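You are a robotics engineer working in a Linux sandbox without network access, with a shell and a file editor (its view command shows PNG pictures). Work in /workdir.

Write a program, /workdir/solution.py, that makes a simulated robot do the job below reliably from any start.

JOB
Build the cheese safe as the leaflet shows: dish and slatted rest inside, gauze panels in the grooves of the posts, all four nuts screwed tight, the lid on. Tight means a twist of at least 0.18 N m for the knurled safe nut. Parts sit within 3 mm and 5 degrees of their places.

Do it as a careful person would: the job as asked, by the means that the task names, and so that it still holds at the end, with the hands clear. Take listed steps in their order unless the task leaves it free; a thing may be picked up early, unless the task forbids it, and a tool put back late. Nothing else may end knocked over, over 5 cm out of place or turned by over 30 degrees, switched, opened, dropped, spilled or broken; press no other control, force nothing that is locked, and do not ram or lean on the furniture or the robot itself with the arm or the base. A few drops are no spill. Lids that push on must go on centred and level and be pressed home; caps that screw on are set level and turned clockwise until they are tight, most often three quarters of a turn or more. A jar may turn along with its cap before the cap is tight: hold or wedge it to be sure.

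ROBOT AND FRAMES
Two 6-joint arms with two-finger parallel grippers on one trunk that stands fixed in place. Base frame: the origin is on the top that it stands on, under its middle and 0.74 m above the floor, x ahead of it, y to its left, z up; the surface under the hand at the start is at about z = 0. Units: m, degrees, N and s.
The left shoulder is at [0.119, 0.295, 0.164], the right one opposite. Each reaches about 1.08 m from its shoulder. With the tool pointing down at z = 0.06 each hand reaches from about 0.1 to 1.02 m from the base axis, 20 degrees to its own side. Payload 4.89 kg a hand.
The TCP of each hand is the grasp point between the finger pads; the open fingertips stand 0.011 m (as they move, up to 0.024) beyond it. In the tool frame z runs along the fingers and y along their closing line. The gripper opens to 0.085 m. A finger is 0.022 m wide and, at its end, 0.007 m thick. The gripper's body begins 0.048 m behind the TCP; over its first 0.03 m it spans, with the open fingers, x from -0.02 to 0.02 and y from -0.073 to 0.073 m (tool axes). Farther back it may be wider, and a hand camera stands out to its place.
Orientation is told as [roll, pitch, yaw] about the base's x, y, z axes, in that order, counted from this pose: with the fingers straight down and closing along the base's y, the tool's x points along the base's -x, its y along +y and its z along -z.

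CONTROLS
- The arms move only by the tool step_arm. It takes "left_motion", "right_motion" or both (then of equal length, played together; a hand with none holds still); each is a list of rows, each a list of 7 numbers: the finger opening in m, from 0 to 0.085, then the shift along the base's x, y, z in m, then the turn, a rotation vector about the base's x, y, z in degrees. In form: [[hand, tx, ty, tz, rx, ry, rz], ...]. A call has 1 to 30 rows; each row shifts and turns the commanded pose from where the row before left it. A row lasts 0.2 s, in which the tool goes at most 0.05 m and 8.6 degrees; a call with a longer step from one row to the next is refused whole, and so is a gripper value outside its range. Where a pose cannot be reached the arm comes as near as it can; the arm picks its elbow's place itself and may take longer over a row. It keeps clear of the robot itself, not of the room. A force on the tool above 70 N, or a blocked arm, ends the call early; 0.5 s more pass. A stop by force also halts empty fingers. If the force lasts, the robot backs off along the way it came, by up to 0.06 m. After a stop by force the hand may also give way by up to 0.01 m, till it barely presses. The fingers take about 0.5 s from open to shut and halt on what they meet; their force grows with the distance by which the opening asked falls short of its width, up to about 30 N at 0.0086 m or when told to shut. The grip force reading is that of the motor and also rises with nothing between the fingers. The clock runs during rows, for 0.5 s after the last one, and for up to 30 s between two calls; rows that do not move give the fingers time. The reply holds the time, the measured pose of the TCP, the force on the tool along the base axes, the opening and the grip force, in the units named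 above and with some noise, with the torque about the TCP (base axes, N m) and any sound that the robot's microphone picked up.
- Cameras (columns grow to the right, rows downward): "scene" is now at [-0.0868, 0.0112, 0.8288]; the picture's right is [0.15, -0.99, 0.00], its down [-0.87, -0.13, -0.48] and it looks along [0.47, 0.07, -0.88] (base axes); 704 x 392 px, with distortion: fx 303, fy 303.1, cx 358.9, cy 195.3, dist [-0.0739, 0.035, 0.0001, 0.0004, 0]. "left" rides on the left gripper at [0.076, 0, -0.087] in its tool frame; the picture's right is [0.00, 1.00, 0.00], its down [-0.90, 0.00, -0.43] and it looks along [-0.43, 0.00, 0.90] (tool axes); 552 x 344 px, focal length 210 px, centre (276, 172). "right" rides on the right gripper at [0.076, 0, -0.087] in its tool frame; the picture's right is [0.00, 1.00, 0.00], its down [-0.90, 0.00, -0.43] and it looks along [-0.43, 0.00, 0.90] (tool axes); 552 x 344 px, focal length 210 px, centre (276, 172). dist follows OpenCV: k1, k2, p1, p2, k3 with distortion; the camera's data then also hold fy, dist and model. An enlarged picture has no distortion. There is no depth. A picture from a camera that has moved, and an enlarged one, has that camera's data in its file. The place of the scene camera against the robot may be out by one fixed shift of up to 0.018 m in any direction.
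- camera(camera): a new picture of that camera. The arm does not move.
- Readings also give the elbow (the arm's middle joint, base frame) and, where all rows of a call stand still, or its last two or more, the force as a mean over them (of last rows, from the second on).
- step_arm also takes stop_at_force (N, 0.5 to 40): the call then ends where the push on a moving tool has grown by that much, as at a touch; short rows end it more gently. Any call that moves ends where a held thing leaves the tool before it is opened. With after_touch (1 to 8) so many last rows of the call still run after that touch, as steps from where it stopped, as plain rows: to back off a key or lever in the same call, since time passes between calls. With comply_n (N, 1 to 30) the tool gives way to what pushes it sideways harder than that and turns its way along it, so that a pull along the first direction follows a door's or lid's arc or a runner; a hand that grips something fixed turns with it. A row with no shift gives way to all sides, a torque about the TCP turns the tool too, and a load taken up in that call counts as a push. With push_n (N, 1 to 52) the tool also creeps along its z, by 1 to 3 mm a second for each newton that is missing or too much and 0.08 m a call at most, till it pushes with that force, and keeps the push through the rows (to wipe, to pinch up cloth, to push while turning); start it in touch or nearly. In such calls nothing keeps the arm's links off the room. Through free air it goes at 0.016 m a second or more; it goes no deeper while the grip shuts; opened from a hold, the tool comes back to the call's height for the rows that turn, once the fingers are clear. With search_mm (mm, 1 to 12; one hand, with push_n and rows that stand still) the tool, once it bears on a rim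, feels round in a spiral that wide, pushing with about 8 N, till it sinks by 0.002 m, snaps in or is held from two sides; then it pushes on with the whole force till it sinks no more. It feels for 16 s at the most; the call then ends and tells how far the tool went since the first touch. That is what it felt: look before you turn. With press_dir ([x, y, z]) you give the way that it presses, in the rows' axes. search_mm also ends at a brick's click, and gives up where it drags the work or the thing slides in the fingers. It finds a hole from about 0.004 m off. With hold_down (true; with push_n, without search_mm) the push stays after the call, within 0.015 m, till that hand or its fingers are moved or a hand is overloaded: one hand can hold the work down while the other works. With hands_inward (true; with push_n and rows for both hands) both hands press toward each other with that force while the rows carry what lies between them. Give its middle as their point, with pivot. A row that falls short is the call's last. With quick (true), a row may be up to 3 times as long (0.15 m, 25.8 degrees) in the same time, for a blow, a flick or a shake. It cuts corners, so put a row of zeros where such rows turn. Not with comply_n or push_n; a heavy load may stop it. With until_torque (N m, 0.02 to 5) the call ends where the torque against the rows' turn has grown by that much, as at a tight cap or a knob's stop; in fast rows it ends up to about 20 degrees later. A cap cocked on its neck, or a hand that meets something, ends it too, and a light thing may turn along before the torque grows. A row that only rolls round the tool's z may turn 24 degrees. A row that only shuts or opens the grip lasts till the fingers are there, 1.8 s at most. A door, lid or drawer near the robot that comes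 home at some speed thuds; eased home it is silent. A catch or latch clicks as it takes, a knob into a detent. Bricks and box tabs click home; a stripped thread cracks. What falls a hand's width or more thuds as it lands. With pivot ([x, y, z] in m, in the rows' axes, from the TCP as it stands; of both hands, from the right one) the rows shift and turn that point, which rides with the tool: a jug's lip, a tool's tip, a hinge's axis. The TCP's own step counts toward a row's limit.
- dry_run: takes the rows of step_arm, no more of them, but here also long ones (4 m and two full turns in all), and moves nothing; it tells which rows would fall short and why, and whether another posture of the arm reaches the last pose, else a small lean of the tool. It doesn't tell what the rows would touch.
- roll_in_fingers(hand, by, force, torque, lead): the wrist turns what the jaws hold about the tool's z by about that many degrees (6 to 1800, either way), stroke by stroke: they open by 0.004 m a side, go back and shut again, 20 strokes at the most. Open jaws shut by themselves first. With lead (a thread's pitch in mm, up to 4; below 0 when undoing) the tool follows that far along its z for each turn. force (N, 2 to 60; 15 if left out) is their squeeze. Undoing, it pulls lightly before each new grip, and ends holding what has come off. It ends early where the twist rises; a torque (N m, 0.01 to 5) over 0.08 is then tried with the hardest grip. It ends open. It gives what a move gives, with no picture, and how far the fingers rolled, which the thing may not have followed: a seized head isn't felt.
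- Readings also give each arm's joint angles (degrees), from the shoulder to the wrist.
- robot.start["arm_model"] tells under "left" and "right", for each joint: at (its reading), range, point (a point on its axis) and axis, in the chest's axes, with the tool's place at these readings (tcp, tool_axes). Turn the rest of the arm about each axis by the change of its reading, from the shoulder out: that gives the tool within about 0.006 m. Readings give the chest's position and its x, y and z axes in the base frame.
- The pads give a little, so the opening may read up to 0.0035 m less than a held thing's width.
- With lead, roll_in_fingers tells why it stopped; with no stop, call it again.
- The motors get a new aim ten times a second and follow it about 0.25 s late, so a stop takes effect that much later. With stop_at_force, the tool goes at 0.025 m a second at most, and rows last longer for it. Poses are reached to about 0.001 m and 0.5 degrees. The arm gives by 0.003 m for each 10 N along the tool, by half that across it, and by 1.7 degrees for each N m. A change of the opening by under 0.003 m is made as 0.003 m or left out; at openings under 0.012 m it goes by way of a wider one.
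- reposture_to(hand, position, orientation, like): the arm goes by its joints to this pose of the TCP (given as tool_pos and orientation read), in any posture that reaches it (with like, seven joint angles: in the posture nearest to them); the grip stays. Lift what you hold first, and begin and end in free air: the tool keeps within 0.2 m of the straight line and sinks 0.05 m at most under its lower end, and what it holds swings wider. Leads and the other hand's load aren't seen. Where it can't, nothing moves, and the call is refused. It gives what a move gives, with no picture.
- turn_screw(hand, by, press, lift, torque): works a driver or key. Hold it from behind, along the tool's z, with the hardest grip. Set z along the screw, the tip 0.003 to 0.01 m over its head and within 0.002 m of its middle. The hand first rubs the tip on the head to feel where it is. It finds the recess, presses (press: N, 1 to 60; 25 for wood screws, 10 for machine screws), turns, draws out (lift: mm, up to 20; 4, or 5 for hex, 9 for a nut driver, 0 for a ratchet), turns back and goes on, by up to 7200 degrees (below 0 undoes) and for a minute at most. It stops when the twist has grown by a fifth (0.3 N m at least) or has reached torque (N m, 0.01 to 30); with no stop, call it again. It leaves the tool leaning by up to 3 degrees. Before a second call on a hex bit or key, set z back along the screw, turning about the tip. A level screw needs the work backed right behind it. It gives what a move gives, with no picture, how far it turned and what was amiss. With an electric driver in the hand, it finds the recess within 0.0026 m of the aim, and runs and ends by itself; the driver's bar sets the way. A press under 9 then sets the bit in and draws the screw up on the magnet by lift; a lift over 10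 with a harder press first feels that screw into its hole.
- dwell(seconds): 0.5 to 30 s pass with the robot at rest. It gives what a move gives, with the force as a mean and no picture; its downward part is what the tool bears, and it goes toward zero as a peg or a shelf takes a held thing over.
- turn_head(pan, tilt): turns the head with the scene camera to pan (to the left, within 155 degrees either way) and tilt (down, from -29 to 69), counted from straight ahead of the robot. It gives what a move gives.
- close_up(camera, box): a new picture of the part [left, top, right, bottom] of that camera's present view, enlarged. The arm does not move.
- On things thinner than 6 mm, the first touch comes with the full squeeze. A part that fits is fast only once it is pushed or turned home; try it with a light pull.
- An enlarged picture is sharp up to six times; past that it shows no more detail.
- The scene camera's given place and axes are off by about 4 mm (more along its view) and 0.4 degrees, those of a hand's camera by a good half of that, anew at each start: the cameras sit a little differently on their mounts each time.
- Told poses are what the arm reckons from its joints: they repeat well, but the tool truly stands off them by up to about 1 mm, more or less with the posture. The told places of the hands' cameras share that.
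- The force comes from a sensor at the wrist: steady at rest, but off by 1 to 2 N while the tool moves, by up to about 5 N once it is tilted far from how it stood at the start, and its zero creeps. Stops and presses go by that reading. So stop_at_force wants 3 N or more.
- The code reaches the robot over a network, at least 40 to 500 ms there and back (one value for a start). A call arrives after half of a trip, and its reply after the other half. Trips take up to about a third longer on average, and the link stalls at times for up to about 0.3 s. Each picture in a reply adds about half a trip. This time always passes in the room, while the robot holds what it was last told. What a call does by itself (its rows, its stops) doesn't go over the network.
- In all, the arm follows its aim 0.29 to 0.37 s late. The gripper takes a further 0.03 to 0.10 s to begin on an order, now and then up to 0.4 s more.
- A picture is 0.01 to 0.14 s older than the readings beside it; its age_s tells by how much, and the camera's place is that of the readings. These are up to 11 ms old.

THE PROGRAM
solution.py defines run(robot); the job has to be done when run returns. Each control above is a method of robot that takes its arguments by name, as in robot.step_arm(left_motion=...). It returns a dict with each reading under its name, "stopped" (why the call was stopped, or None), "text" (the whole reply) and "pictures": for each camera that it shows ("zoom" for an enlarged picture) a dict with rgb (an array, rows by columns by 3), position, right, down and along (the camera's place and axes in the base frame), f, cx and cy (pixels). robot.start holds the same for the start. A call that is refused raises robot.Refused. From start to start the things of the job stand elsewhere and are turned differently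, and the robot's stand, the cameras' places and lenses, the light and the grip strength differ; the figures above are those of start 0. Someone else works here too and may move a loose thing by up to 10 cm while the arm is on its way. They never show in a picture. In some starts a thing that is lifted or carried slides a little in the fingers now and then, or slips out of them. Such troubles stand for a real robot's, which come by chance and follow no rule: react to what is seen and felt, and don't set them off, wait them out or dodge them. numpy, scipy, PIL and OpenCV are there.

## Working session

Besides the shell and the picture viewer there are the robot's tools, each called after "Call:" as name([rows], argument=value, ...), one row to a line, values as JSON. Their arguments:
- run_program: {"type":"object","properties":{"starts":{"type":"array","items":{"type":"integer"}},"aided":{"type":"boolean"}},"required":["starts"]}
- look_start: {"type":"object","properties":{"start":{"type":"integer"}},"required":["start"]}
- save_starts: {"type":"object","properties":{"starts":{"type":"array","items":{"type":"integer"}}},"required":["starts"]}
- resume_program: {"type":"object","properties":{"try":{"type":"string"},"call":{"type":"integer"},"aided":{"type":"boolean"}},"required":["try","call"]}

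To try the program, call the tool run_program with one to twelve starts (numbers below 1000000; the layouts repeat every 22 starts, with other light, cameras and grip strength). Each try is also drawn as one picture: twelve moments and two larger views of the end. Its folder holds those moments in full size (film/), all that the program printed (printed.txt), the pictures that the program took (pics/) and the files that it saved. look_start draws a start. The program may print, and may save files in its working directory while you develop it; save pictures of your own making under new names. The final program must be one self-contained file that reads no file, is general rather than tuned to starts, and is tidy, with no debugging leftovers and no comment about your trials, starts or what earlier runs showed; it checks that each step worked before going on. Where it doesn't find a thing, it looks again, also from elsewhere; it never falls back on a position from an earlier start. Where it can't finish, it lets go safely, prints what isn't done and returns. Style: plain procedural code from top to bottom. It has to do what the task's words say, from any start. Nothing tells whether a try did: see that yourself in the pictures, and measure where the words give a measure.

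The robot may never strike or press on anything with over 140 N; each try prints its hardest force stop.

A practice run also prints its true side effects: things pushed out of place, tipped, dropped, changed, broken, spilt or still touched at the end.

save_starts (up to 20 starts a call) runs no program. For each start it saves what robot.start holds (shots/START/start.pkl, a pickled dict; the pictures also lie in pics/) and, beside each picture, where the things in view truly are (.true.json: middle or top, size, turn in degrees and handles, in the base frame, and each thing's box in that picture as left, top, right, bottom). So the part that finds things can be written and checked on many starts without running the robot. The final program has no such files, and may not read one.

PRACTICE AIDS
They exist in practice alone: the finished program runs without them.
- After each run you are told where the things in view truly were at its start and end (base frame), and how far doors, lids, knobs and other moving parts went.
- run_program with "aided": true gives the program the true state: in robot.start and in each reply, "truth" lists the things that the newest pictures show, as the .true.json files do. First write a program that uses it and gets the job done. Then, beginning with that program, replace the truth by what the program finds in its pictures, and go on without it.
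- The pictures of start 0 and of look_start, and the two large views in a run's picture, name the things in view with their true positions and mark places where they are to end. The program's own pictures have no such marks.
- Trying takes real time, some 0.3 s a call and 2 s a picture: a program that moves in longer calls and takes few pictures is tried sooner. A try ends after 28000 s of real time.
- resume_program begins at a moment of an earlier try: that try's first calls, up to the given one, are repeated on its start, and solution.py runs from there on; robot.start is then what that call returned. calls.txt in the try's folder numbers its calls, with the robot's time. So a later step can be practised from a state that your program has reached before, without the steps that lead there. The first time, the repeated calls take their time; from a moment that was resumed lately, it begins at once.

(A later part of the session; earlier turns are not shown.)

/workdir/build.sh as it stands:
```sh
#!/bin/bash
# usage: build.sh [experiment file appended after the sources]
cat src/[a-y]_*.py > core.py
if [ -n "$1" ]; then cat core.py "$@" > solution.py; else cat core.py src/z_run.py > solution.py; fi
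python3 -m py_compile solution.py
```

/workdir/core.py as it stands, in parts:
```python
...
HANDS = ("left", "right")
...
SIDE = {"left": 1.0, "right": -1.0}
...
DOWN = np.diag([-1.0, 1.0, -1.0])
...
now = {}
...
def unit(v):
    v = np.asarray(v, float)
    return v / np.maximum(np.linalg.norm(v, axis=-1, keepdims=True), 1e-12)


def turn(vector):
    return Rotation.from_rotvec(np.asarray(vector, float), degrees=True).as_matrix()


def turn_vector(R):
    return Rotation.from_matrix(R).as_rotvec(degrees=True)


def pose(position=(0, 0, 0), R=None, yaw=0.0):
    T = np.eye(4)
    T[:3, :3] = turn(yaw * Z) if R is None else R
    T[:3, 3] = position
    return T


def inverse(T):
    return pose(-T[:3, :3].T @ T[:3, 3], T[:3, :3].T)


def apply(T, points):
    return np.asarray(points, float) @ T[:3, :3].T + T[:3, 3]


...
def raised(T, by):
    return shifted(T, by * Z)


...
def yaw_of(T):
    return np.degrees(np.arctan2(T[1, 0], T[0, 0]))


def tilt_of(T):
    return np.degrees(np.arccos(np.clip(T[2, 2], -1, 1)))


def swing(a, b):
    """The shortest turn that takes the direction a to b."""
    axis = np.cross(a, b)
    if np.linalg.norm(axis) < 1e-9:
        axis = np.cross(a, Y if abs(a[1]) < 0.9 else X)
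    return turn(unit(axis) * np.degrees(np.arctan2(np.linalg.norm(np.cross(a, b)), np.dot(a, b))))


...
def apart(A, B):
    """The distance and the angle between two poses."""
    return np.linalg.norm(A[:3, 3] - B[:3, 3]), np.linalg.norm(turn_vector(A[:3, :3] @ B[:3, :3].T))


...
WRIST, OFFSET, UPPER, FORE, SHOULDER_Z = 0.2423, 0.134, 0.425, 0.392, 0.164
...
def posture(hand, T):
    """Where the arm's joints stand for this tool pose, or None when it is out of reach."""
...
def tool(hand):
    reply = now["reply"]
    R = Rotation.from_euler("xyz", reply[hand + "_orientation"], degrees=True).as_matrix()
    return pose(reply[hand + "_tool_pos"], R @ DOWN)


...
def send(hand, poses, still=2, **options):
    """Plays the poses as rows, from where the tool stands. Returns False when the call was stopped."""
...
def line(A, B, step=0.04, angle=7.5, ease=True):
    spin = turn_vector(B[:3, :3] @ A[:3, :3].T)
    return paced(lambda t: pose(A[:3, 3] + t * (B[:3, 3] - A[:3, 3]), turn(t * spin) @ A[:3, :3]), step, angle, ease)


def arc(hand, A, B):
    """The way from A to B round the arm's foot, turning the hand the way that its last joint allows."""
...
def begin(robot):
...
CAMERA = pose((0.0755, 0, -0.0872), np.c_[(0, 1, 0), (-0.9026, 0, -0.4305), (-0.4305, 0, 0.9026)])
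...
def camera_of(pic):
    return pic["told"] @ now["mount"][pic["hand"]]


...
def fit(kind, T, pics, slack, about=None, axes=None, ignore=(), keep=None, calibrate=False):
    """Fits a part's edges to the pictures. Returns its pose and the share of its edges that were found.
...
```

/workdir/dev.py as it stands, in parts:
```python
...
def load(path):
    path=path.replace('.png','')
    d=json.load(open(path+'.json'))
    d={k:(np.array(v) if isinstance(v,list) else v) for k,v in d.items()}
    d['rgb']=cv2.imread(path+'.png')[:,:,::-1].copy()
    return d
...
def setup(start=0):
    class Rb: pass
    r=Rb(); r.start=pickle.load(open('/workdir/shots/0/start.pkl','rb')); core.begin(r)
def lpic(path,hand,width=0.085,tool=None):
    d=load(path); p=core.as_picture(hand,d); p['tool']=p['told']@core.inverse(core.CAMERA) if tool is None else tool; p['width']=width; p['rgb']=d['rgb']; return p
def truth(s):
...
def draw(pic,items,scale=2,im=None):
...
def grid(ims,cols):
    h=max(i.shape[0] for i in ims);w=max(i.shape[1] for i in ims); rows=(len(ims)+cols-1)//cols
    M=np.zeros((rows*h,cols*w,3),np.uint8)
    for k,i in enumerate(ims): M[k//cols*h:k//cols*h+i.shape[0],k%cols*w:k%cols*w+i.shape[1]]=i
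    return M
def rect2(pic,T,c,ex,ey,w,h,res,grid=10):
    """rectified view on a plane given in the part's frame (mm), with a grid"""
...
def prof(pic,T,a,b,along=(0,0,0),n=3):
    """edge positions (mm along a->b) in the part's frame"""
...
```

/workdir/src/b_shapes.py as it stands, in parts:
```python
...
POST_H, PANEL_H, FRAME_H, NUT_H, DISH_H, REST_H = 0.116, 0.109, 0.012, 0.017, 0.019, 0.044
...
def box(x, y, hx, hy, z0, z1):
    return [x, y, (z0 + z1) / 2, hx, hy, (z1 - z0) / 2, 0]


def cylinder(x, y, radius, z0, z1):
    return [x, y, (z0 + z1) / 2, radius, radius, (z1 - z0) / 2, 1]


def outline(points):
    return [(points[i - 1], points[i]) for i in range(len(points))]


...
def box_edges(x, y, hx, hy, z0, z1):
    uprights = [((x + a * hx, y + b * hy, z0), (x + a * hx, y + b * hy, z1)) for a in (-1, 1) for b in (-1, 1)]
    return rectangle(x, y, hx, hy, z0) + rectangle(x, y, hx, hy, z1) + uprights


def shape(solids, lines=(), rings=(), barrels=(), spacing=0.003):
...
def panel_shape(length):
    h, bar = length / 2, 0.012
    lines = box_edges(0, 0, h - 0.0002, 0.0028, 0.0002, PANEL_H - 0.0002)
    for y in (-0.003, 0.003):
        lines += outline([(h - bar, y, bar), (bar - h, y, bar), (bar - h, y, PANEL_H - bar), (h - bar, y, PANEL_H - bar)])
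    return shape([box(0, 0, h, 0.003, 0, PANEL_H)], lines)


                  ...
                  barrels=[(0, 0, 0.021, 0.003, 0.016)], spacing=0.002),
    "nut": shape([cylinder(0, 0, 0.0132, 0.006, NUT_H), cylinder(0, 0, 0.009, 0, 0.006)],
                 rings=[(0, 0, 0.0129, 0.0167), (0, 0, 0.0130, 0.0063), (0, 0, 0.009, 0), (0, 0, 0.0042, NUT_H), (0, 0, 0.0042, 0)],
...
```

View /workdir/v/a.png

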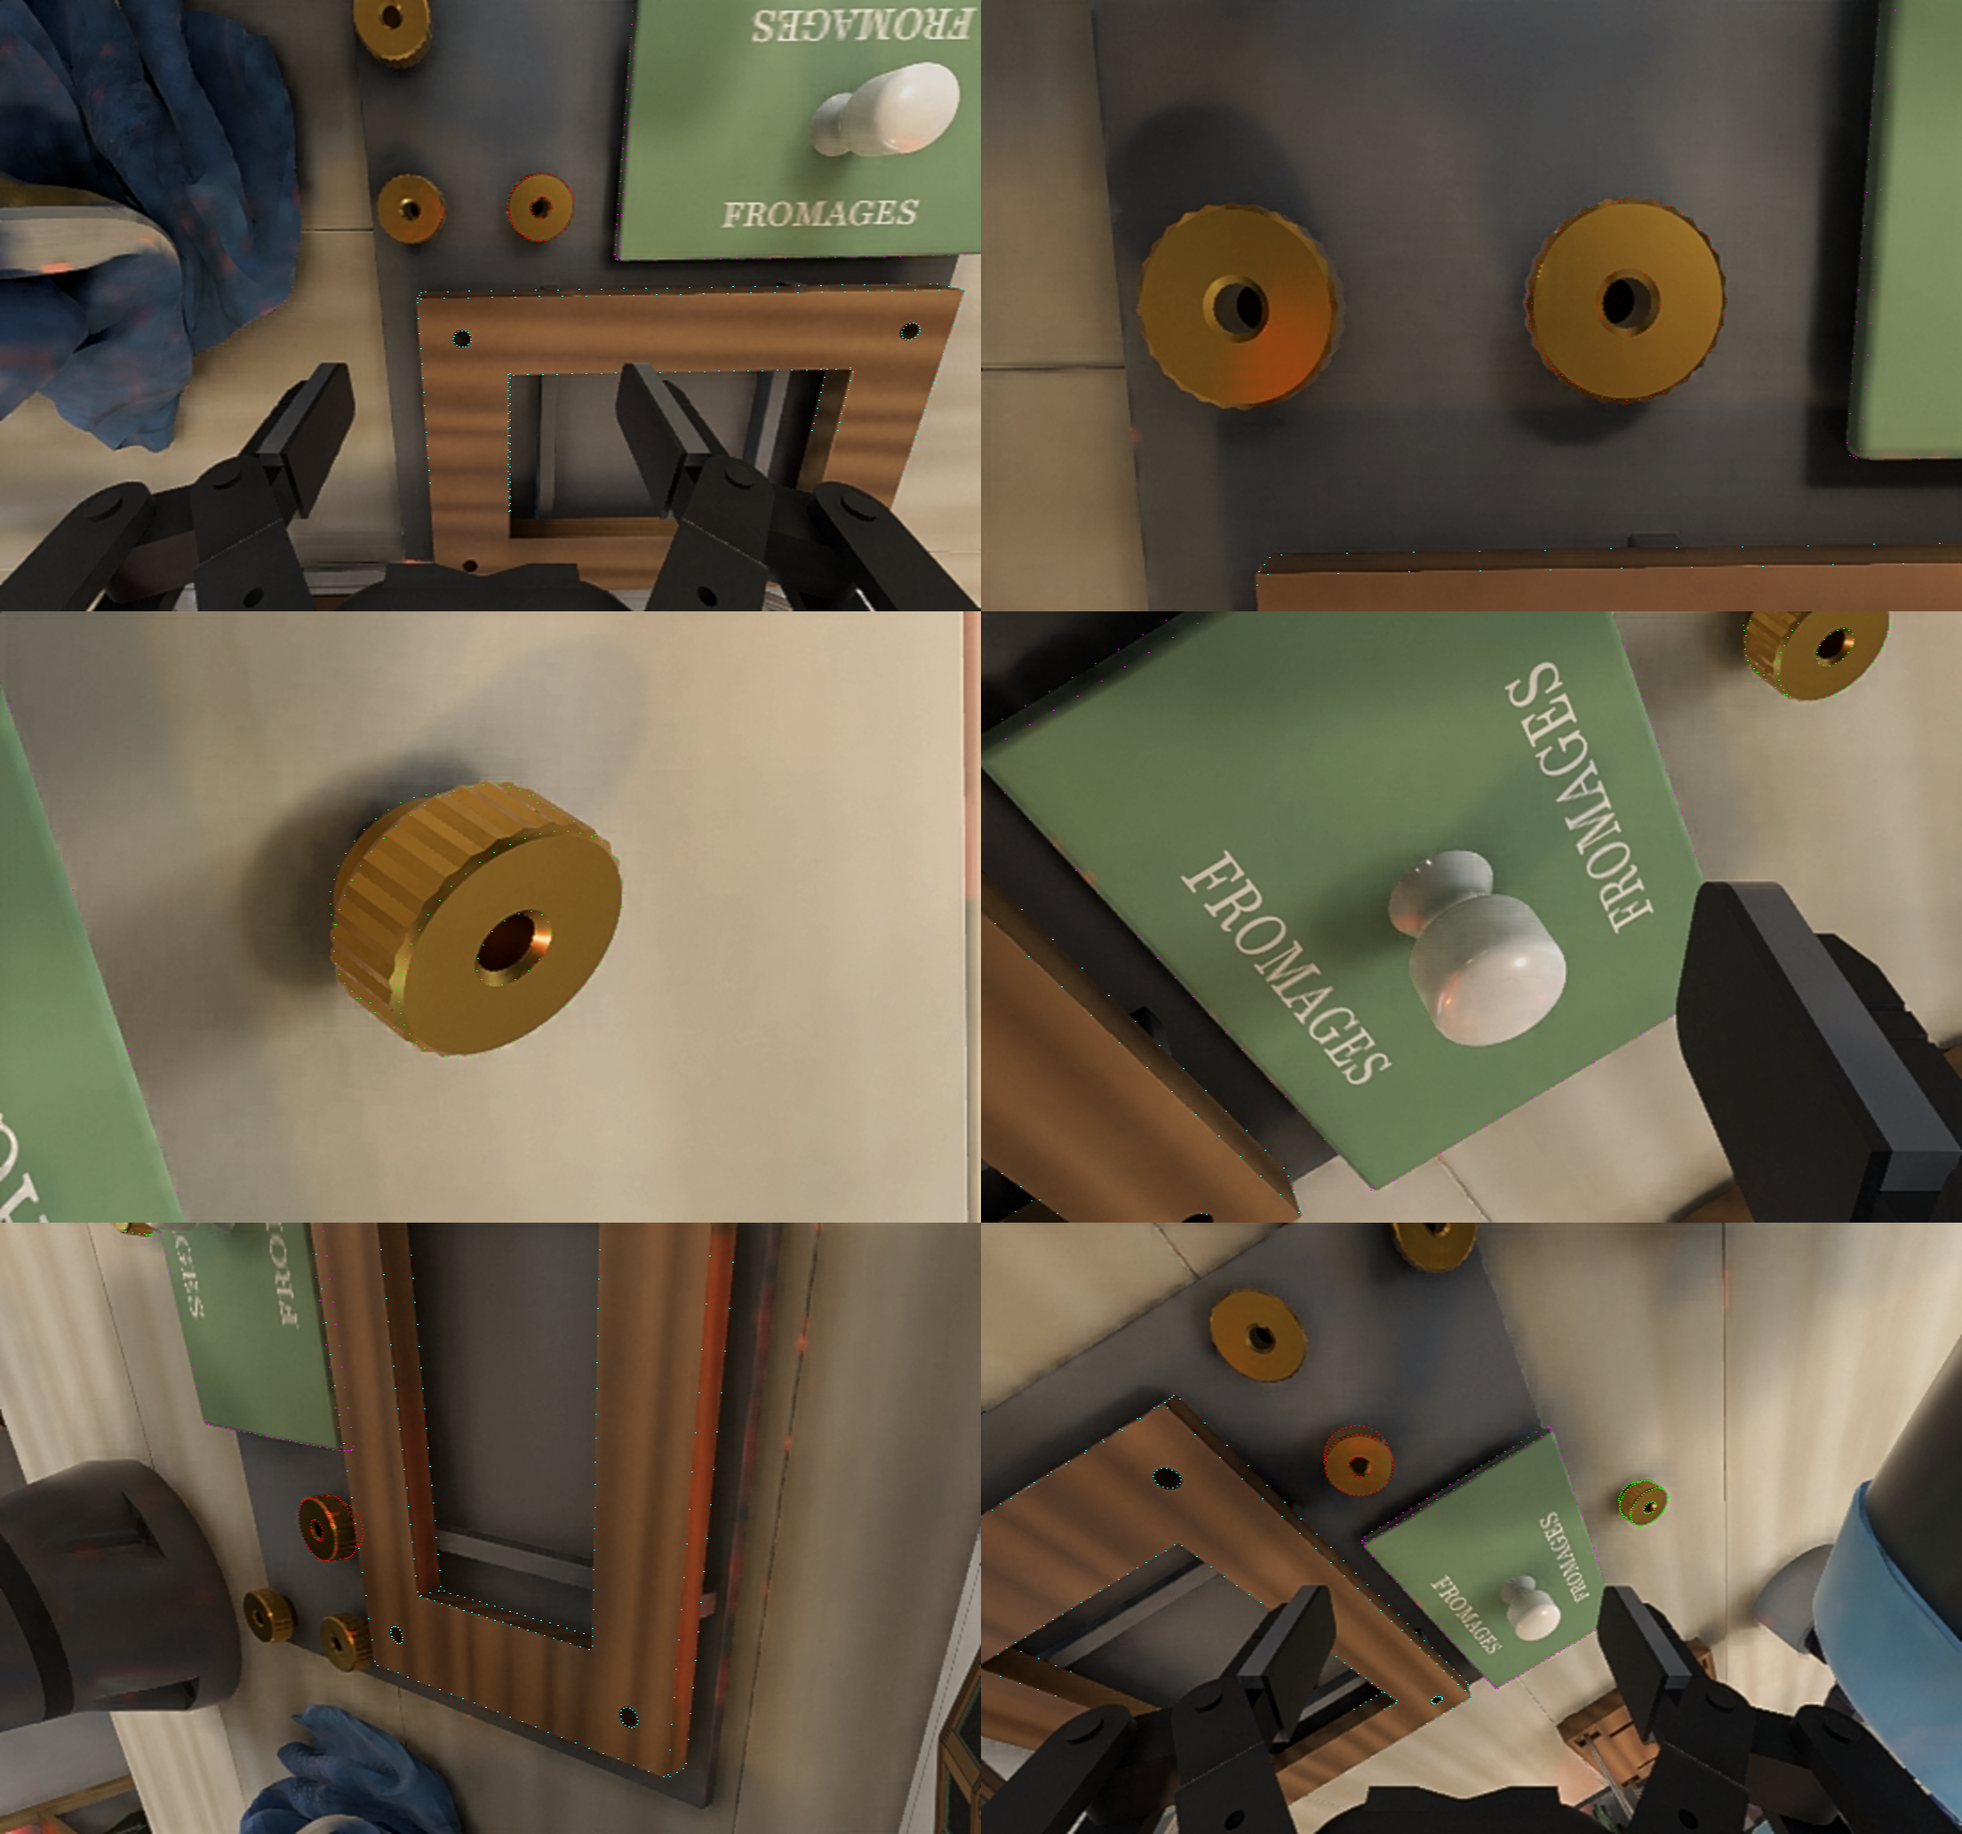

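```bash
cd /workdir && cat > t4.py <<'E'
from dev import *
from core import *
setup(); tr=truth(0); now['mount']=pickle.load(open('v/mount0.pkl','rb'))
P='runs/005_start0/pics/'
R=lambda n:lpic(glob.glob(P+'%03d_*.png'%n)[0],'right'); L=lambda n:lpic(glob.glob(P+'%03d_*.png'%n)[0],'left')
def sh(n,T,s): print(n,T[:3,3].round(4),round(yaw_of(T),2),round(tilt_of(T),2),round(s,2))
Ld=pose((0.2429,-.233,.008),yaw=-90)
print('lid side',prof(R(35),Ld,(81,0,0),(81,0,20),(0,10,0),4),prof(R(33),Ld,(81,0,0),(81,0,20),(0,10,0),4))
e=apply(inverse(Ld),camera_of(R(35))[:3,3]); ex=unit(np.cross(Z,e)); print(e)
a=rect2(R(35),Ld,(0,0,28),ex,-Z,60,60,0.12,5)
e=apply(inverse(Ld),camera_of(R(28))[:3,3]); ex=unit(np.cross(Z,e)); print(e)
b=rect2(R(28),Ld,(0,0,28),ex,-Z,60,60,0.12,5)
N=pose((.1498,-.2293,0)); e=apply(inverse(N),camera_of(R(34))[:3,3]); ex=unit(np.cross(Z,e))
c=rect2(R(34),N,(0,0,10),ex,-Z,40,40,0.08,5)
# left camera: calibrate on rest + post
T,s=fit('rest',pose((.567,.452,.008),yaw=-89),[L(59),L(60),L(70),L(71)],(.002,.002,.0005,.1,.1,1),calibrate=True); sh('rest',T,s); print(now['mount']['left'][:3,3],turn_vector(now['mount']['left'][:3,:3]))
print('rest y',prof(L(60),T,(0,-55,44),(0,55,44),(10,0,0),8))
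print('rest x',prof(L(60),T,(55,0,44),(90,0,44),(0,4,0),2),prof(L(60),T,(-55,0,44),(-90,0,44),(0,4,0),2))
print('leg x',prof(L(60),T,(50,18,36),(90,18,36),(0,3,0),4),prof(L(60),T,(-50,18,36),(-90,18,36),(0,3,0),4))
Pn,s=fit('long',pose((.44,.385,.008),yaw=-90),[L(70),L(72),L(52),L(45)],(.002,.002,.001,.5,.5,1)); sh('long',Pn,s)
D,s=fit('dish',pose((.581,.27,.0056),turn((17,0,0))),[L(64),L(65),L(72),L(70)],(.003,.003,.002,10,10,.1)); sh('dish',D,s)
cv2.imwrite('v/a.png',np.vstack([np.pad(grid([a,b,c],3),((0,0),(0,156),(0,0))),grid([draw(L(n),[('rest',T),('long',Pn),('dish',D)],1) for n in (60,71,72,65,70,52)],3)]))
pickle.dump(now['mount'],open('v/mount0.pkl','wb'))
E
python3 t4.py
```

```text
lid side [(0.3, 0.05), (9.5, 0.02), (14.3, 0.07), (17.1, 0.06)] [(3.9, 0.15), (4.9, 0.16), (9.1, 0.46), (14.9, 0.31)]
[0.16948514 0.0007176  0.16117339]
[0.13545558 0.02612685 0.17003454]
rest [0.5672 0.4524 0.0079] -88.95 0.03 0.68
[ 3.18429474e-04  1.76741516e-03 -3.96315617e-05] [0.18285761 0.08891913 0.05645935]
rest y [(-44.9, 0.82), (-27.2, 0.57), (-25.8, 1.19), (-9.0, 0.86), (9.0, 2.31), (16.0, 0.43), (25.8, 0.36), (27.0, 0.91)]
rest x [(77.8, 0.61), (82.0, 0.08)] [(-77.6, 0.54), (-80.6, 0.05)]
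leg x [(51.5, 0.36), (53.6, 2.01), (62.5, 0.7), (72.3, 0.52)] [(-53.5, 0.51), (-62.5, 0.61), (-72.1, 0.63), (-73.3, 1.63)]
long [0.4409 0.3841 0.0065] -90.46 0.6 0.31
dish [0.58   0.2734 0.006 ] -0.0 18.39 0.66
```

View /workdir/v/a.png

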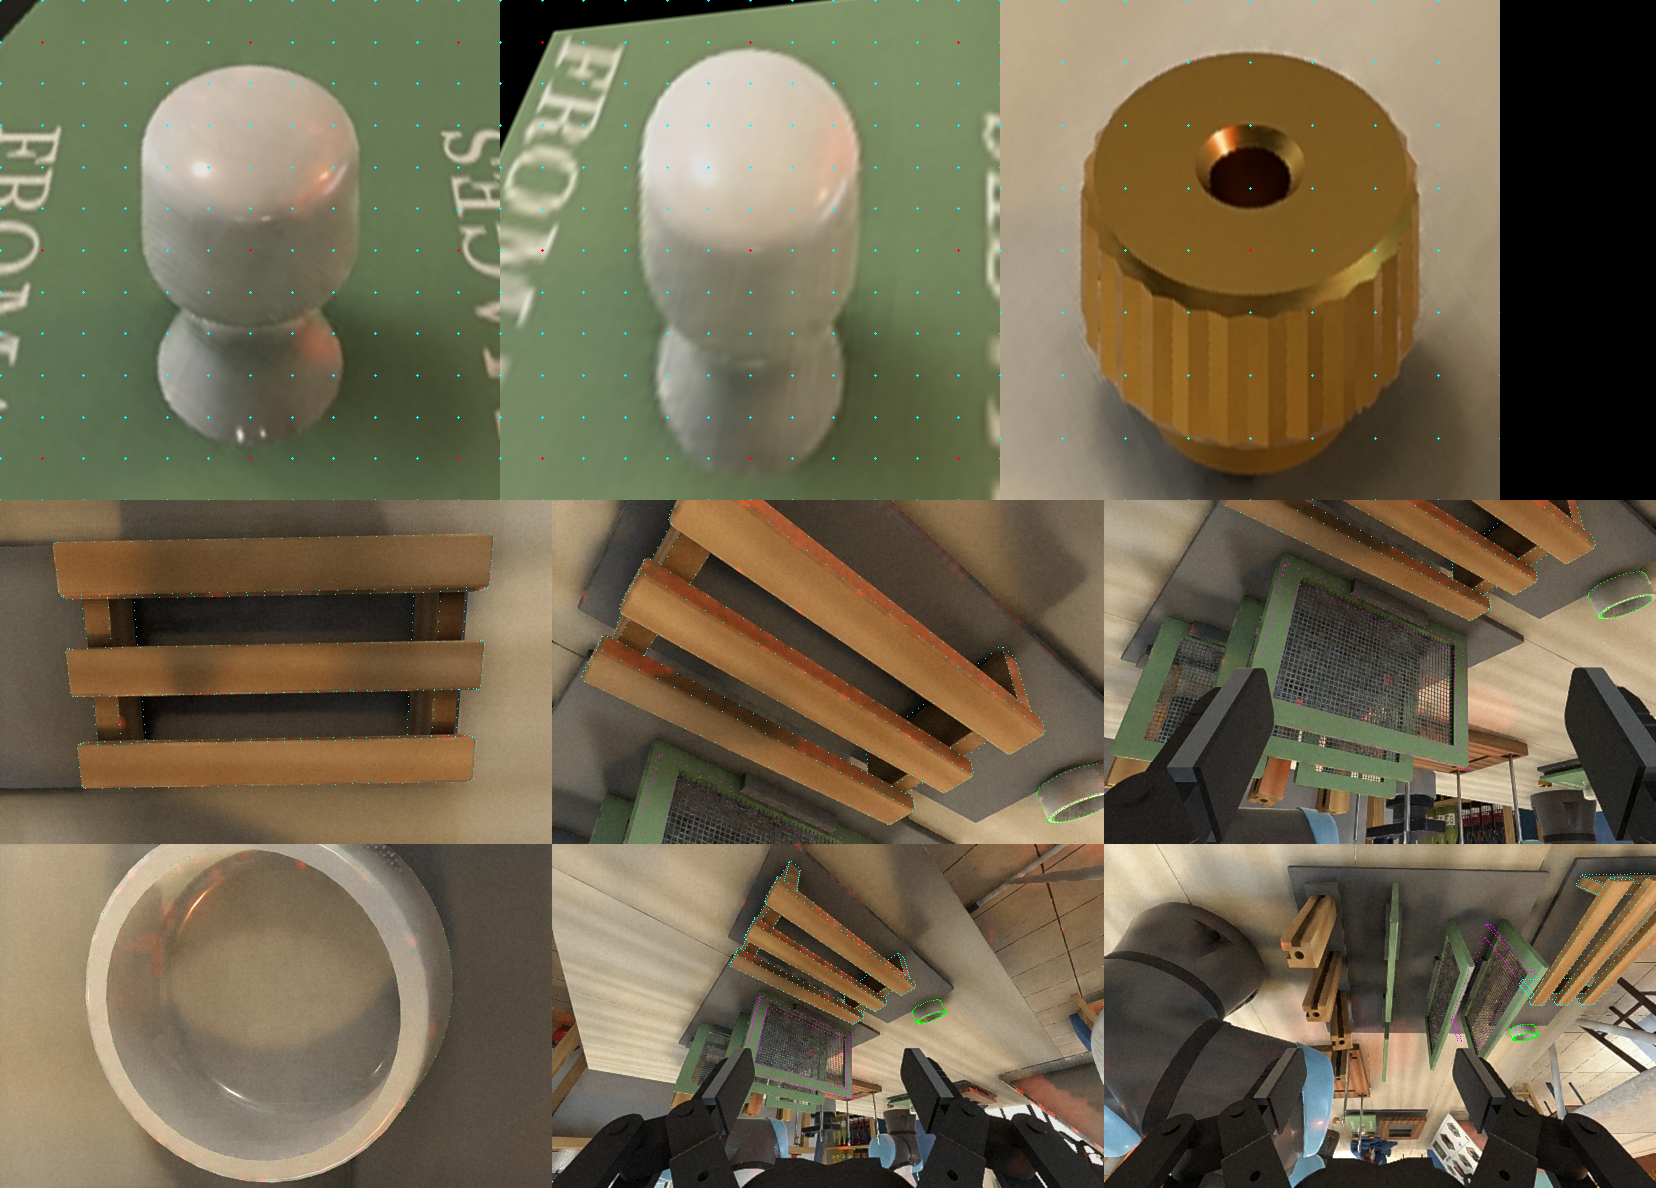

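```bash
cd /workdir && cat > t5.py <<'E'
from dev import *
from core import *
setup(); now['mount']=pickle.load(open('v/mount0.pkl','rb'))
P='runs/005_start0/pics/'
L=lambda n:lpic(glob.glob(P+'%03d_*.png'%n)[0],'left')
def sh(n,T,s): print(n,T[:3,3].round(4),round(yaw_of(T),2),round(tilt_of(T),2),round(s,2))
best=max((fit('long',pose((.44+dx,.385+dy,.008),yaw=-90+a),[L(70),L(72),L(52)],(.003,.003,.001,.5,.5,2)) for dx in (0,.007,.014) for dy in (0,.008,.016) for a in (-3,0,3)),key=lambda r:r[1]); sh('long',*best); T=best[0]
print(prof(L(72),T,(-95,3,60),(-60,3,60),(0,0,10),3),prof(L(72),T,(95,3,60),(60,3,60),(0,0,10),3),prof(L(72),T,(0,3,115),(0,3,85),(10,0,0),3),prof(L(72),T,(-55,3,-5),(-55,3,25),(5,0,0),4))
cv2.imwrite('v/a.png',rect2(L(72),T,(0,3,50),X,-Z,200,130,0.2,10))
for s in range(22):
    r=pickle.load(open(f'shots/{s}/start.pkl','rb')); now['reply']=r; tr=truth(s)
    b=tr['cheese safe base'][0]; f=tr['safe top frame'][0]
    print(s,np.round(r['left_tool_pos'],2),round(posture('left',tool('left'))['pan']),np.round(r['right_tool_pos'],2),round(posture('right',tool('right'))['pan']),'base',b['centre'][:2],b['yaw'],'X0,Y0',round(f['centre'][0]-.056,2),round(f['centre'][1]+.335,2))
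E
python3 t5.py; head -30 runs/008_start0/log.txt
```

```text
long [0.4489 0.3919 0.0082] -91.16 0.46 0.43
[(-87.4, 0.49), (-71.4, 0.63), (-67.7, 0.36)] [(89.6, 0.33), (73.4, 0.93), (69.0, 0.86)] [(111.0, 0.44), (96.6, 0.39), (88.3, 0.17)] [(-3.2, 0.13), (9.0, 0.2), (14.3, 0.11), (20.6, 0.11)]
0 [0.51 0.48 0.28] 25 [ 0.47 -0.02  0.28] 30 base [0.189, 0.101] -86.0 X0,Y0 0.33 0.05
1 [0.59 0.38 0.34] 10 [ 0.55 -0.11  0.33] 19 base [0.186, 0.068] -67.0 X0,Y0 0.33 0.05
2 [0.65 0.28 0.27] 0 [ 0.65 -0.28  0.27] 0 base [0.21, 0.177] -27.0 X0,Y0 0.33 0.15
3 [0.53 0.44 0.28] 19 [ 0.6  -0.07  0.26] 21 base [0.201, 0.06] 99.0 X0,Y0 0.38 0.05
4 [0.28 0.27 0.28] -3 [ 0.56 -0.01  0.25] 27 base [0.196, 0.146] 82.0 X0,Y0 0.38 0.1
5 [0.64 0.41 0.34] 12 [ 0.53 -0.18  0.32] 12 base [0.215, 0.055] -102.0 X0,Y0 0.38 0.0
6 [0.63 0.42 0.28] 13 [ 0.56 -0.05  0.31] 24 base [0.192, 0.049] 93.0 X0,Y0 0.33 0.05
7 [0.56 0.53 0.35] 28 [ 0.56 -0.07  0.33] 23 base [0.2, 0.059] -126.0 X0,Y0 0.38 0.1
8 [0.58 0.42 0.33] 14 [ 0.56 -0.06  0.34] 23 base [0.212, 0.044] 88.0 X0,Y0 0.38 0.05
9 [0.62 0.32 0.32] 4 [ 0.53 -0.18  0.35] 12 base [0.201, 0.023] 116.0 X0,Y0 0.38 0.0
10 [0.26 0.29 0.25] 0 [ 0.48 -0.01  0.27] 32 base [0.211, 0.13] 81.0 X0,Y0 0.38 0.15
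11 [0.54 0.3  0.35] 1 [ 0.53 -0.17  0.32] 13 base [0.194, -0.01] -176.0 X0,Y0 0.33 0.05
12 [0.55 0.46 0.34] 21 [0.39 0.01 0.35] 38 base [0.167, 0.071] -102.0 X0,Y0 0.33 0.1
13 [0.47 0.5  0.34] 30 [0.47 0.05 0.28] 37 base [0.251, 0.161] -124.0 X0,Y0 0.33 0.15
14 [0.47 0.59 0.28] 41 [0.39 0.04 0.34] 41 base [0.224, 0.12] 59.0 X0,Y0 0.33 0.15
15 [0.53 0.18 0.35] -12 [ 0.57 -0.27  0.31] 2 base [0.216, -0.039] 122.0 X0,Y0 0.38 -0.05
16 [0.51 0.34 0.33] 6 [ 0.61 -0.2   0.29] 9 base [0.209, 0.025] -36.0 X0,Y0 0.38 0.0
17 [0.6  0.27 0.33] -2 [ 0.67 -0.28  0.29] 0 base [0.191, -0.056] 179.0 X0,Y0 0.33 0.0
18 [0.28 0.27 0.34] -5 [0.39 0.04 0.33] 41 base [0.192, 0.136] -97.0 X0,Y0 0.38 0.1
19 [0.55 0.11 0.34] -19 [ 0.61 -0.28  0.29] 0 base [0.293, -0.094] 155.0 X0,Y0 0.33 -0.05
20 [0.61 0.4  0.32] 12 [ 0.56 -0.08  0.34] 22 base [0.228, 0.053] -85.0 X0,Y0 0.33 0.05
21 [0.55 0.25 0.28] -4 [ 0.65 -0.28  0.27] 0 base [0.193, -0.013] -92.0 X0,Y0 0.28 0.0
0 0.0002
    1 (0.0, 0.1, 0.0, 0.0, 0.0, 0.0)
    3 (0.9, 0.3, -0.3, 0.0, 0.0, 0.0)
    8 (1.7, 0.3, -0.2, 0.0, 0.0, 0.0)
    13 (2.8, 0.4, -0.1, 0.0, 0.0, 0.0)
0 -0.0002
    1 (0.0, 0.0, 0.0, 0.0, 0.0, 0.0)
    4 (-1.1, 0.0, -0.3, 0.0, 0.0, 0.0)
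    5 (-1.0, 0.0, -0.3, 0.0, 0.0, 0.0)
1 0.0002
    1 (0.0, 0.0, 0.0, 0.0, 0.0, 0.0)
    4 (-0.1, 0.7, 1.0, 0.0, 0.0, 0.0)
    5 (-0.1, 0.6, 0.9, 0.0, 0.0, 0.0)
    8 (-0.2, 1.6, 0.6, 0.0, 0.0, 0.0)
2 0.0002
    1 (0.0, 0.0, 0.0, 0.0, 0.0, 0.0)
    4 (-0.1, 0.9, 1.1, 0.0, 0.0, 0.0)
    7 (-0.1, 0.6, 1.9, 0.0, 0.0, 0.0)
    8 (-0.1, 0.6, 1.8, 0.0, 0.0, 0.0)
3 0.1
    1 (0.0, 0.0, 0.0, 0.0, 0.0, 0.0)
    4 (0.0, -0.1, 0.0, 0.5, 0.1, 0.0)
    9 (0.0, -0.2, 0.0, 1.0, 0.2, 0.0)
5 0.1
    1 (0.0, 0.0, 0.0, 0.0, 0.0, 0.0)
    4 (-0.1, 0.0, 0.0, 0.1, -0.5, 0.5)
    9 (0.0, 0.0, 0.0, 0.1, -0.5, 1.0)
    10 (-0.1, 0.0, 0.0, 0.1, -0.5, 1.0)
updown [ 4.516e+02  2.025e+02  2.823e+02  1.100e+00 -2.000e-01  1.000e+00]
updown [ 4.517e+02  2.025e+02  2.819e+02  1.100e+00 -2.000e-01  1.000e+00]
```

View /workdir/v/a.png

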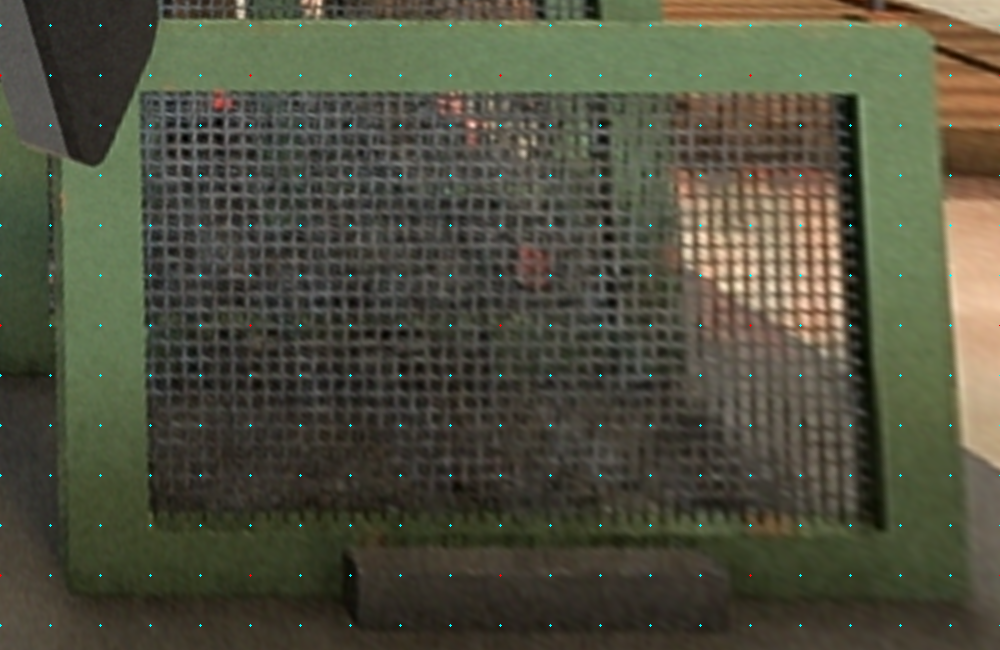

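```bash
cd /workdir && python3 - <<'E'
import re
s=open('src/b_shapes.py').read()
s=s.replace('''    h, bar = length / 2, 0.012
''','''    h, stile, rail = length / 2, 0.016, 0.014
''').replace('''lines += outline([(h - bar, y, bar), (bar - h, y, bar), (bar - h, y, PANEL_H - bar), (h - bar, y, PANEL_H - bar)])''','''lines += outline([(h - stile, y, rail), (stile - h, y, rail), (stile - h, y, PANEL_H - rail), (h - stile, y, PANEL_H - rail)])''')
a=s.index('    "nut": shape('); b=s.index('    "board"')
s=s[:a]+'''    "nut": shape([cylinder(0, 0, 0.0132, 0.005, NUT_H), cylinder(0, 0, 0.0097, 0, 0.005)],
                 rings=[(0, 0, 0.0124, NUT_H), (0, 0, 0.0131, 0.0158), (0, 0, 0.0131, 0.0052), (0, 0, 0.0097, 0),
                        (0, 0, 0.0043, NUT_H), (0, 0, 0.0043, 0)],
                 barrels=[(0, 0, 0.0133, 0.006, 0.015), (0, 0, 0.0097, 0.001, 0.004)], spacing=0.0015),
    "lid": shape([box(0, 0, 0.081, 0.051, 0.009, 0.014), box(0, 0, 0.074, 0.044, 0, 0.009), cylinder(0, 0, 0.013, 0.028, 0.044),
                  cylinder(0, 0, 0.008, 0.014, 0.028)], box_edges(0, 0, 0.0808, 0.0508, 0.0092, 0.0138),
                 [(0, 0, 0.011, 0.014)], [(0, 0, 0.013, 0.030, 0.040)], spacing=0.004),
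'''+s[b:]
open('src/b_shapes.py','w').write(s)
E
cat > exp/survey1.py <<'E'
def lookout(hand, target):
    """A high tool pose from which the camera sees the target, with the arm's first joint as it stands."""
    pan = np.radians(posture(hand, tool(hand))["pan"])
    wrist = now["foot"][hand] + turn(np.degrees(pan) * Z) @ (0.38, -SIDE[hand] * OFFSET, 0.63)
    R = DOWN
    for _ in range(4):
        eye = wrist + R @ (CAMERA[:3, 3] + WRIST * Z)
        R = swing(DOWN @ CAMERA[:3, :3] @ unit([0, -0.25, 1]), unit(target - eye)) @ DOWN
    return pose(wrist + WRIST * R[:, 2], R)
def tiles(hand):
    for b in ([0,0,276,172],[276,0,552,172],[138,43,414,215],[0,100,276,272],[276,100,552,272]): now['robot'].close_up(camera=hand,box=b)
def run(robot):
    begin(robot)
    for h in HANDS:
        T=tool(h); send(h,line(T,raised(T,0.39-T[2,3])),still=0)
    for h,t in (('left',(0.40,0.40,0.05)),('right',(0.28,-0.12,0.02))):
        G=lookout(h,np.array(t)); p0=posture(h,tool(h))['pan']; way=arc(h,tool(h),G); send(h,way)
        print(h,round(p0),np.round([min(posture(h,T)['pan'] for T in way),max(posture(h,T)['pan'] for T in way)]),np.round(apart(tool(h),G),3),end=' ')
    for h in HANDS:
        robot.camera(camera=h)
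    tiles('left')
E
./build.sh exp/survey1.py; tail -20 runs/008_start0/log.txt
```

```text
    9 (0.0, -0.2, 0.0, 1.0, 0.2, 0.0)
5 0.1
    1 (0.0, 0.0, 0.0, 0.0, 0.0, 0.0)
    4 (-0.1, 0.0, 0.0, 0.1, -0.5, 0.5)
    9 (0.0, 0.0, 0.0, 0.1, -0.5, 1.0)
    10 (-0.1, 0.0, 0.0, 0.1, -0.5, 1.0)
updown [ 4.516e+02  2.025e+02  2.823e+02  1.100e+00 -2.000e-01  1.000e+00]
updown [ 4.517e+02  2.025e+02  2.819e+02  1.100e+00 -2.000e-01  1.000e+00]
updown [ 4.517e+02  2.027e+02  2.819e+02  1.100e+00 -2.000e-01  1.000e+00]
updown [ 4.517e+02  2.027e+02  2.821e+02  1.100e+00 -2.000e-01  1.000e+00]
updown [ 4.517e+02  2.027e+02  2.820e+02  1.100e+00 -2.000e-01  1.000e+00]
updown [ 4.518e+02  2.027e+02  2.823e+02  1.100e+00 -2.000e-01  1.000e+00]
down [ 4.516e+02  2.026e+02  2.792e+02  1.100e+00 -2.000e-01  1.000e+00]
down [ 4.517e+02  2.027e+02  2.760e+02  1.100e+00 -2.000e-01  1.000e+00]
down [ 4.517e+02  2.027e+02  2.729e+02  1.100e+00 -2.000e-01  1.000e+00]
down [ 4.516e+02  2.027e+02  2.700e+02  1.100e+00 -2.000e-01  1.000e+00]
down [ 4.515e+02  2.025e+02  2.670e+02  1.100e+00 -2.000e-01  1.000e+00]
down [ 4.516e+02  2.027e+02  2.636e+02  1.100e+00 -2.000e-01  1.000e+00]
down [ 4.516e+02  2.025e+02  2.611e+02  1.100e+00 -2.000e-01  1.000e+00]
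down [ 4.516e+02  2.027e+02  2.582e+02  1.100e+00 -2.000e-01  1.000e+00]
```

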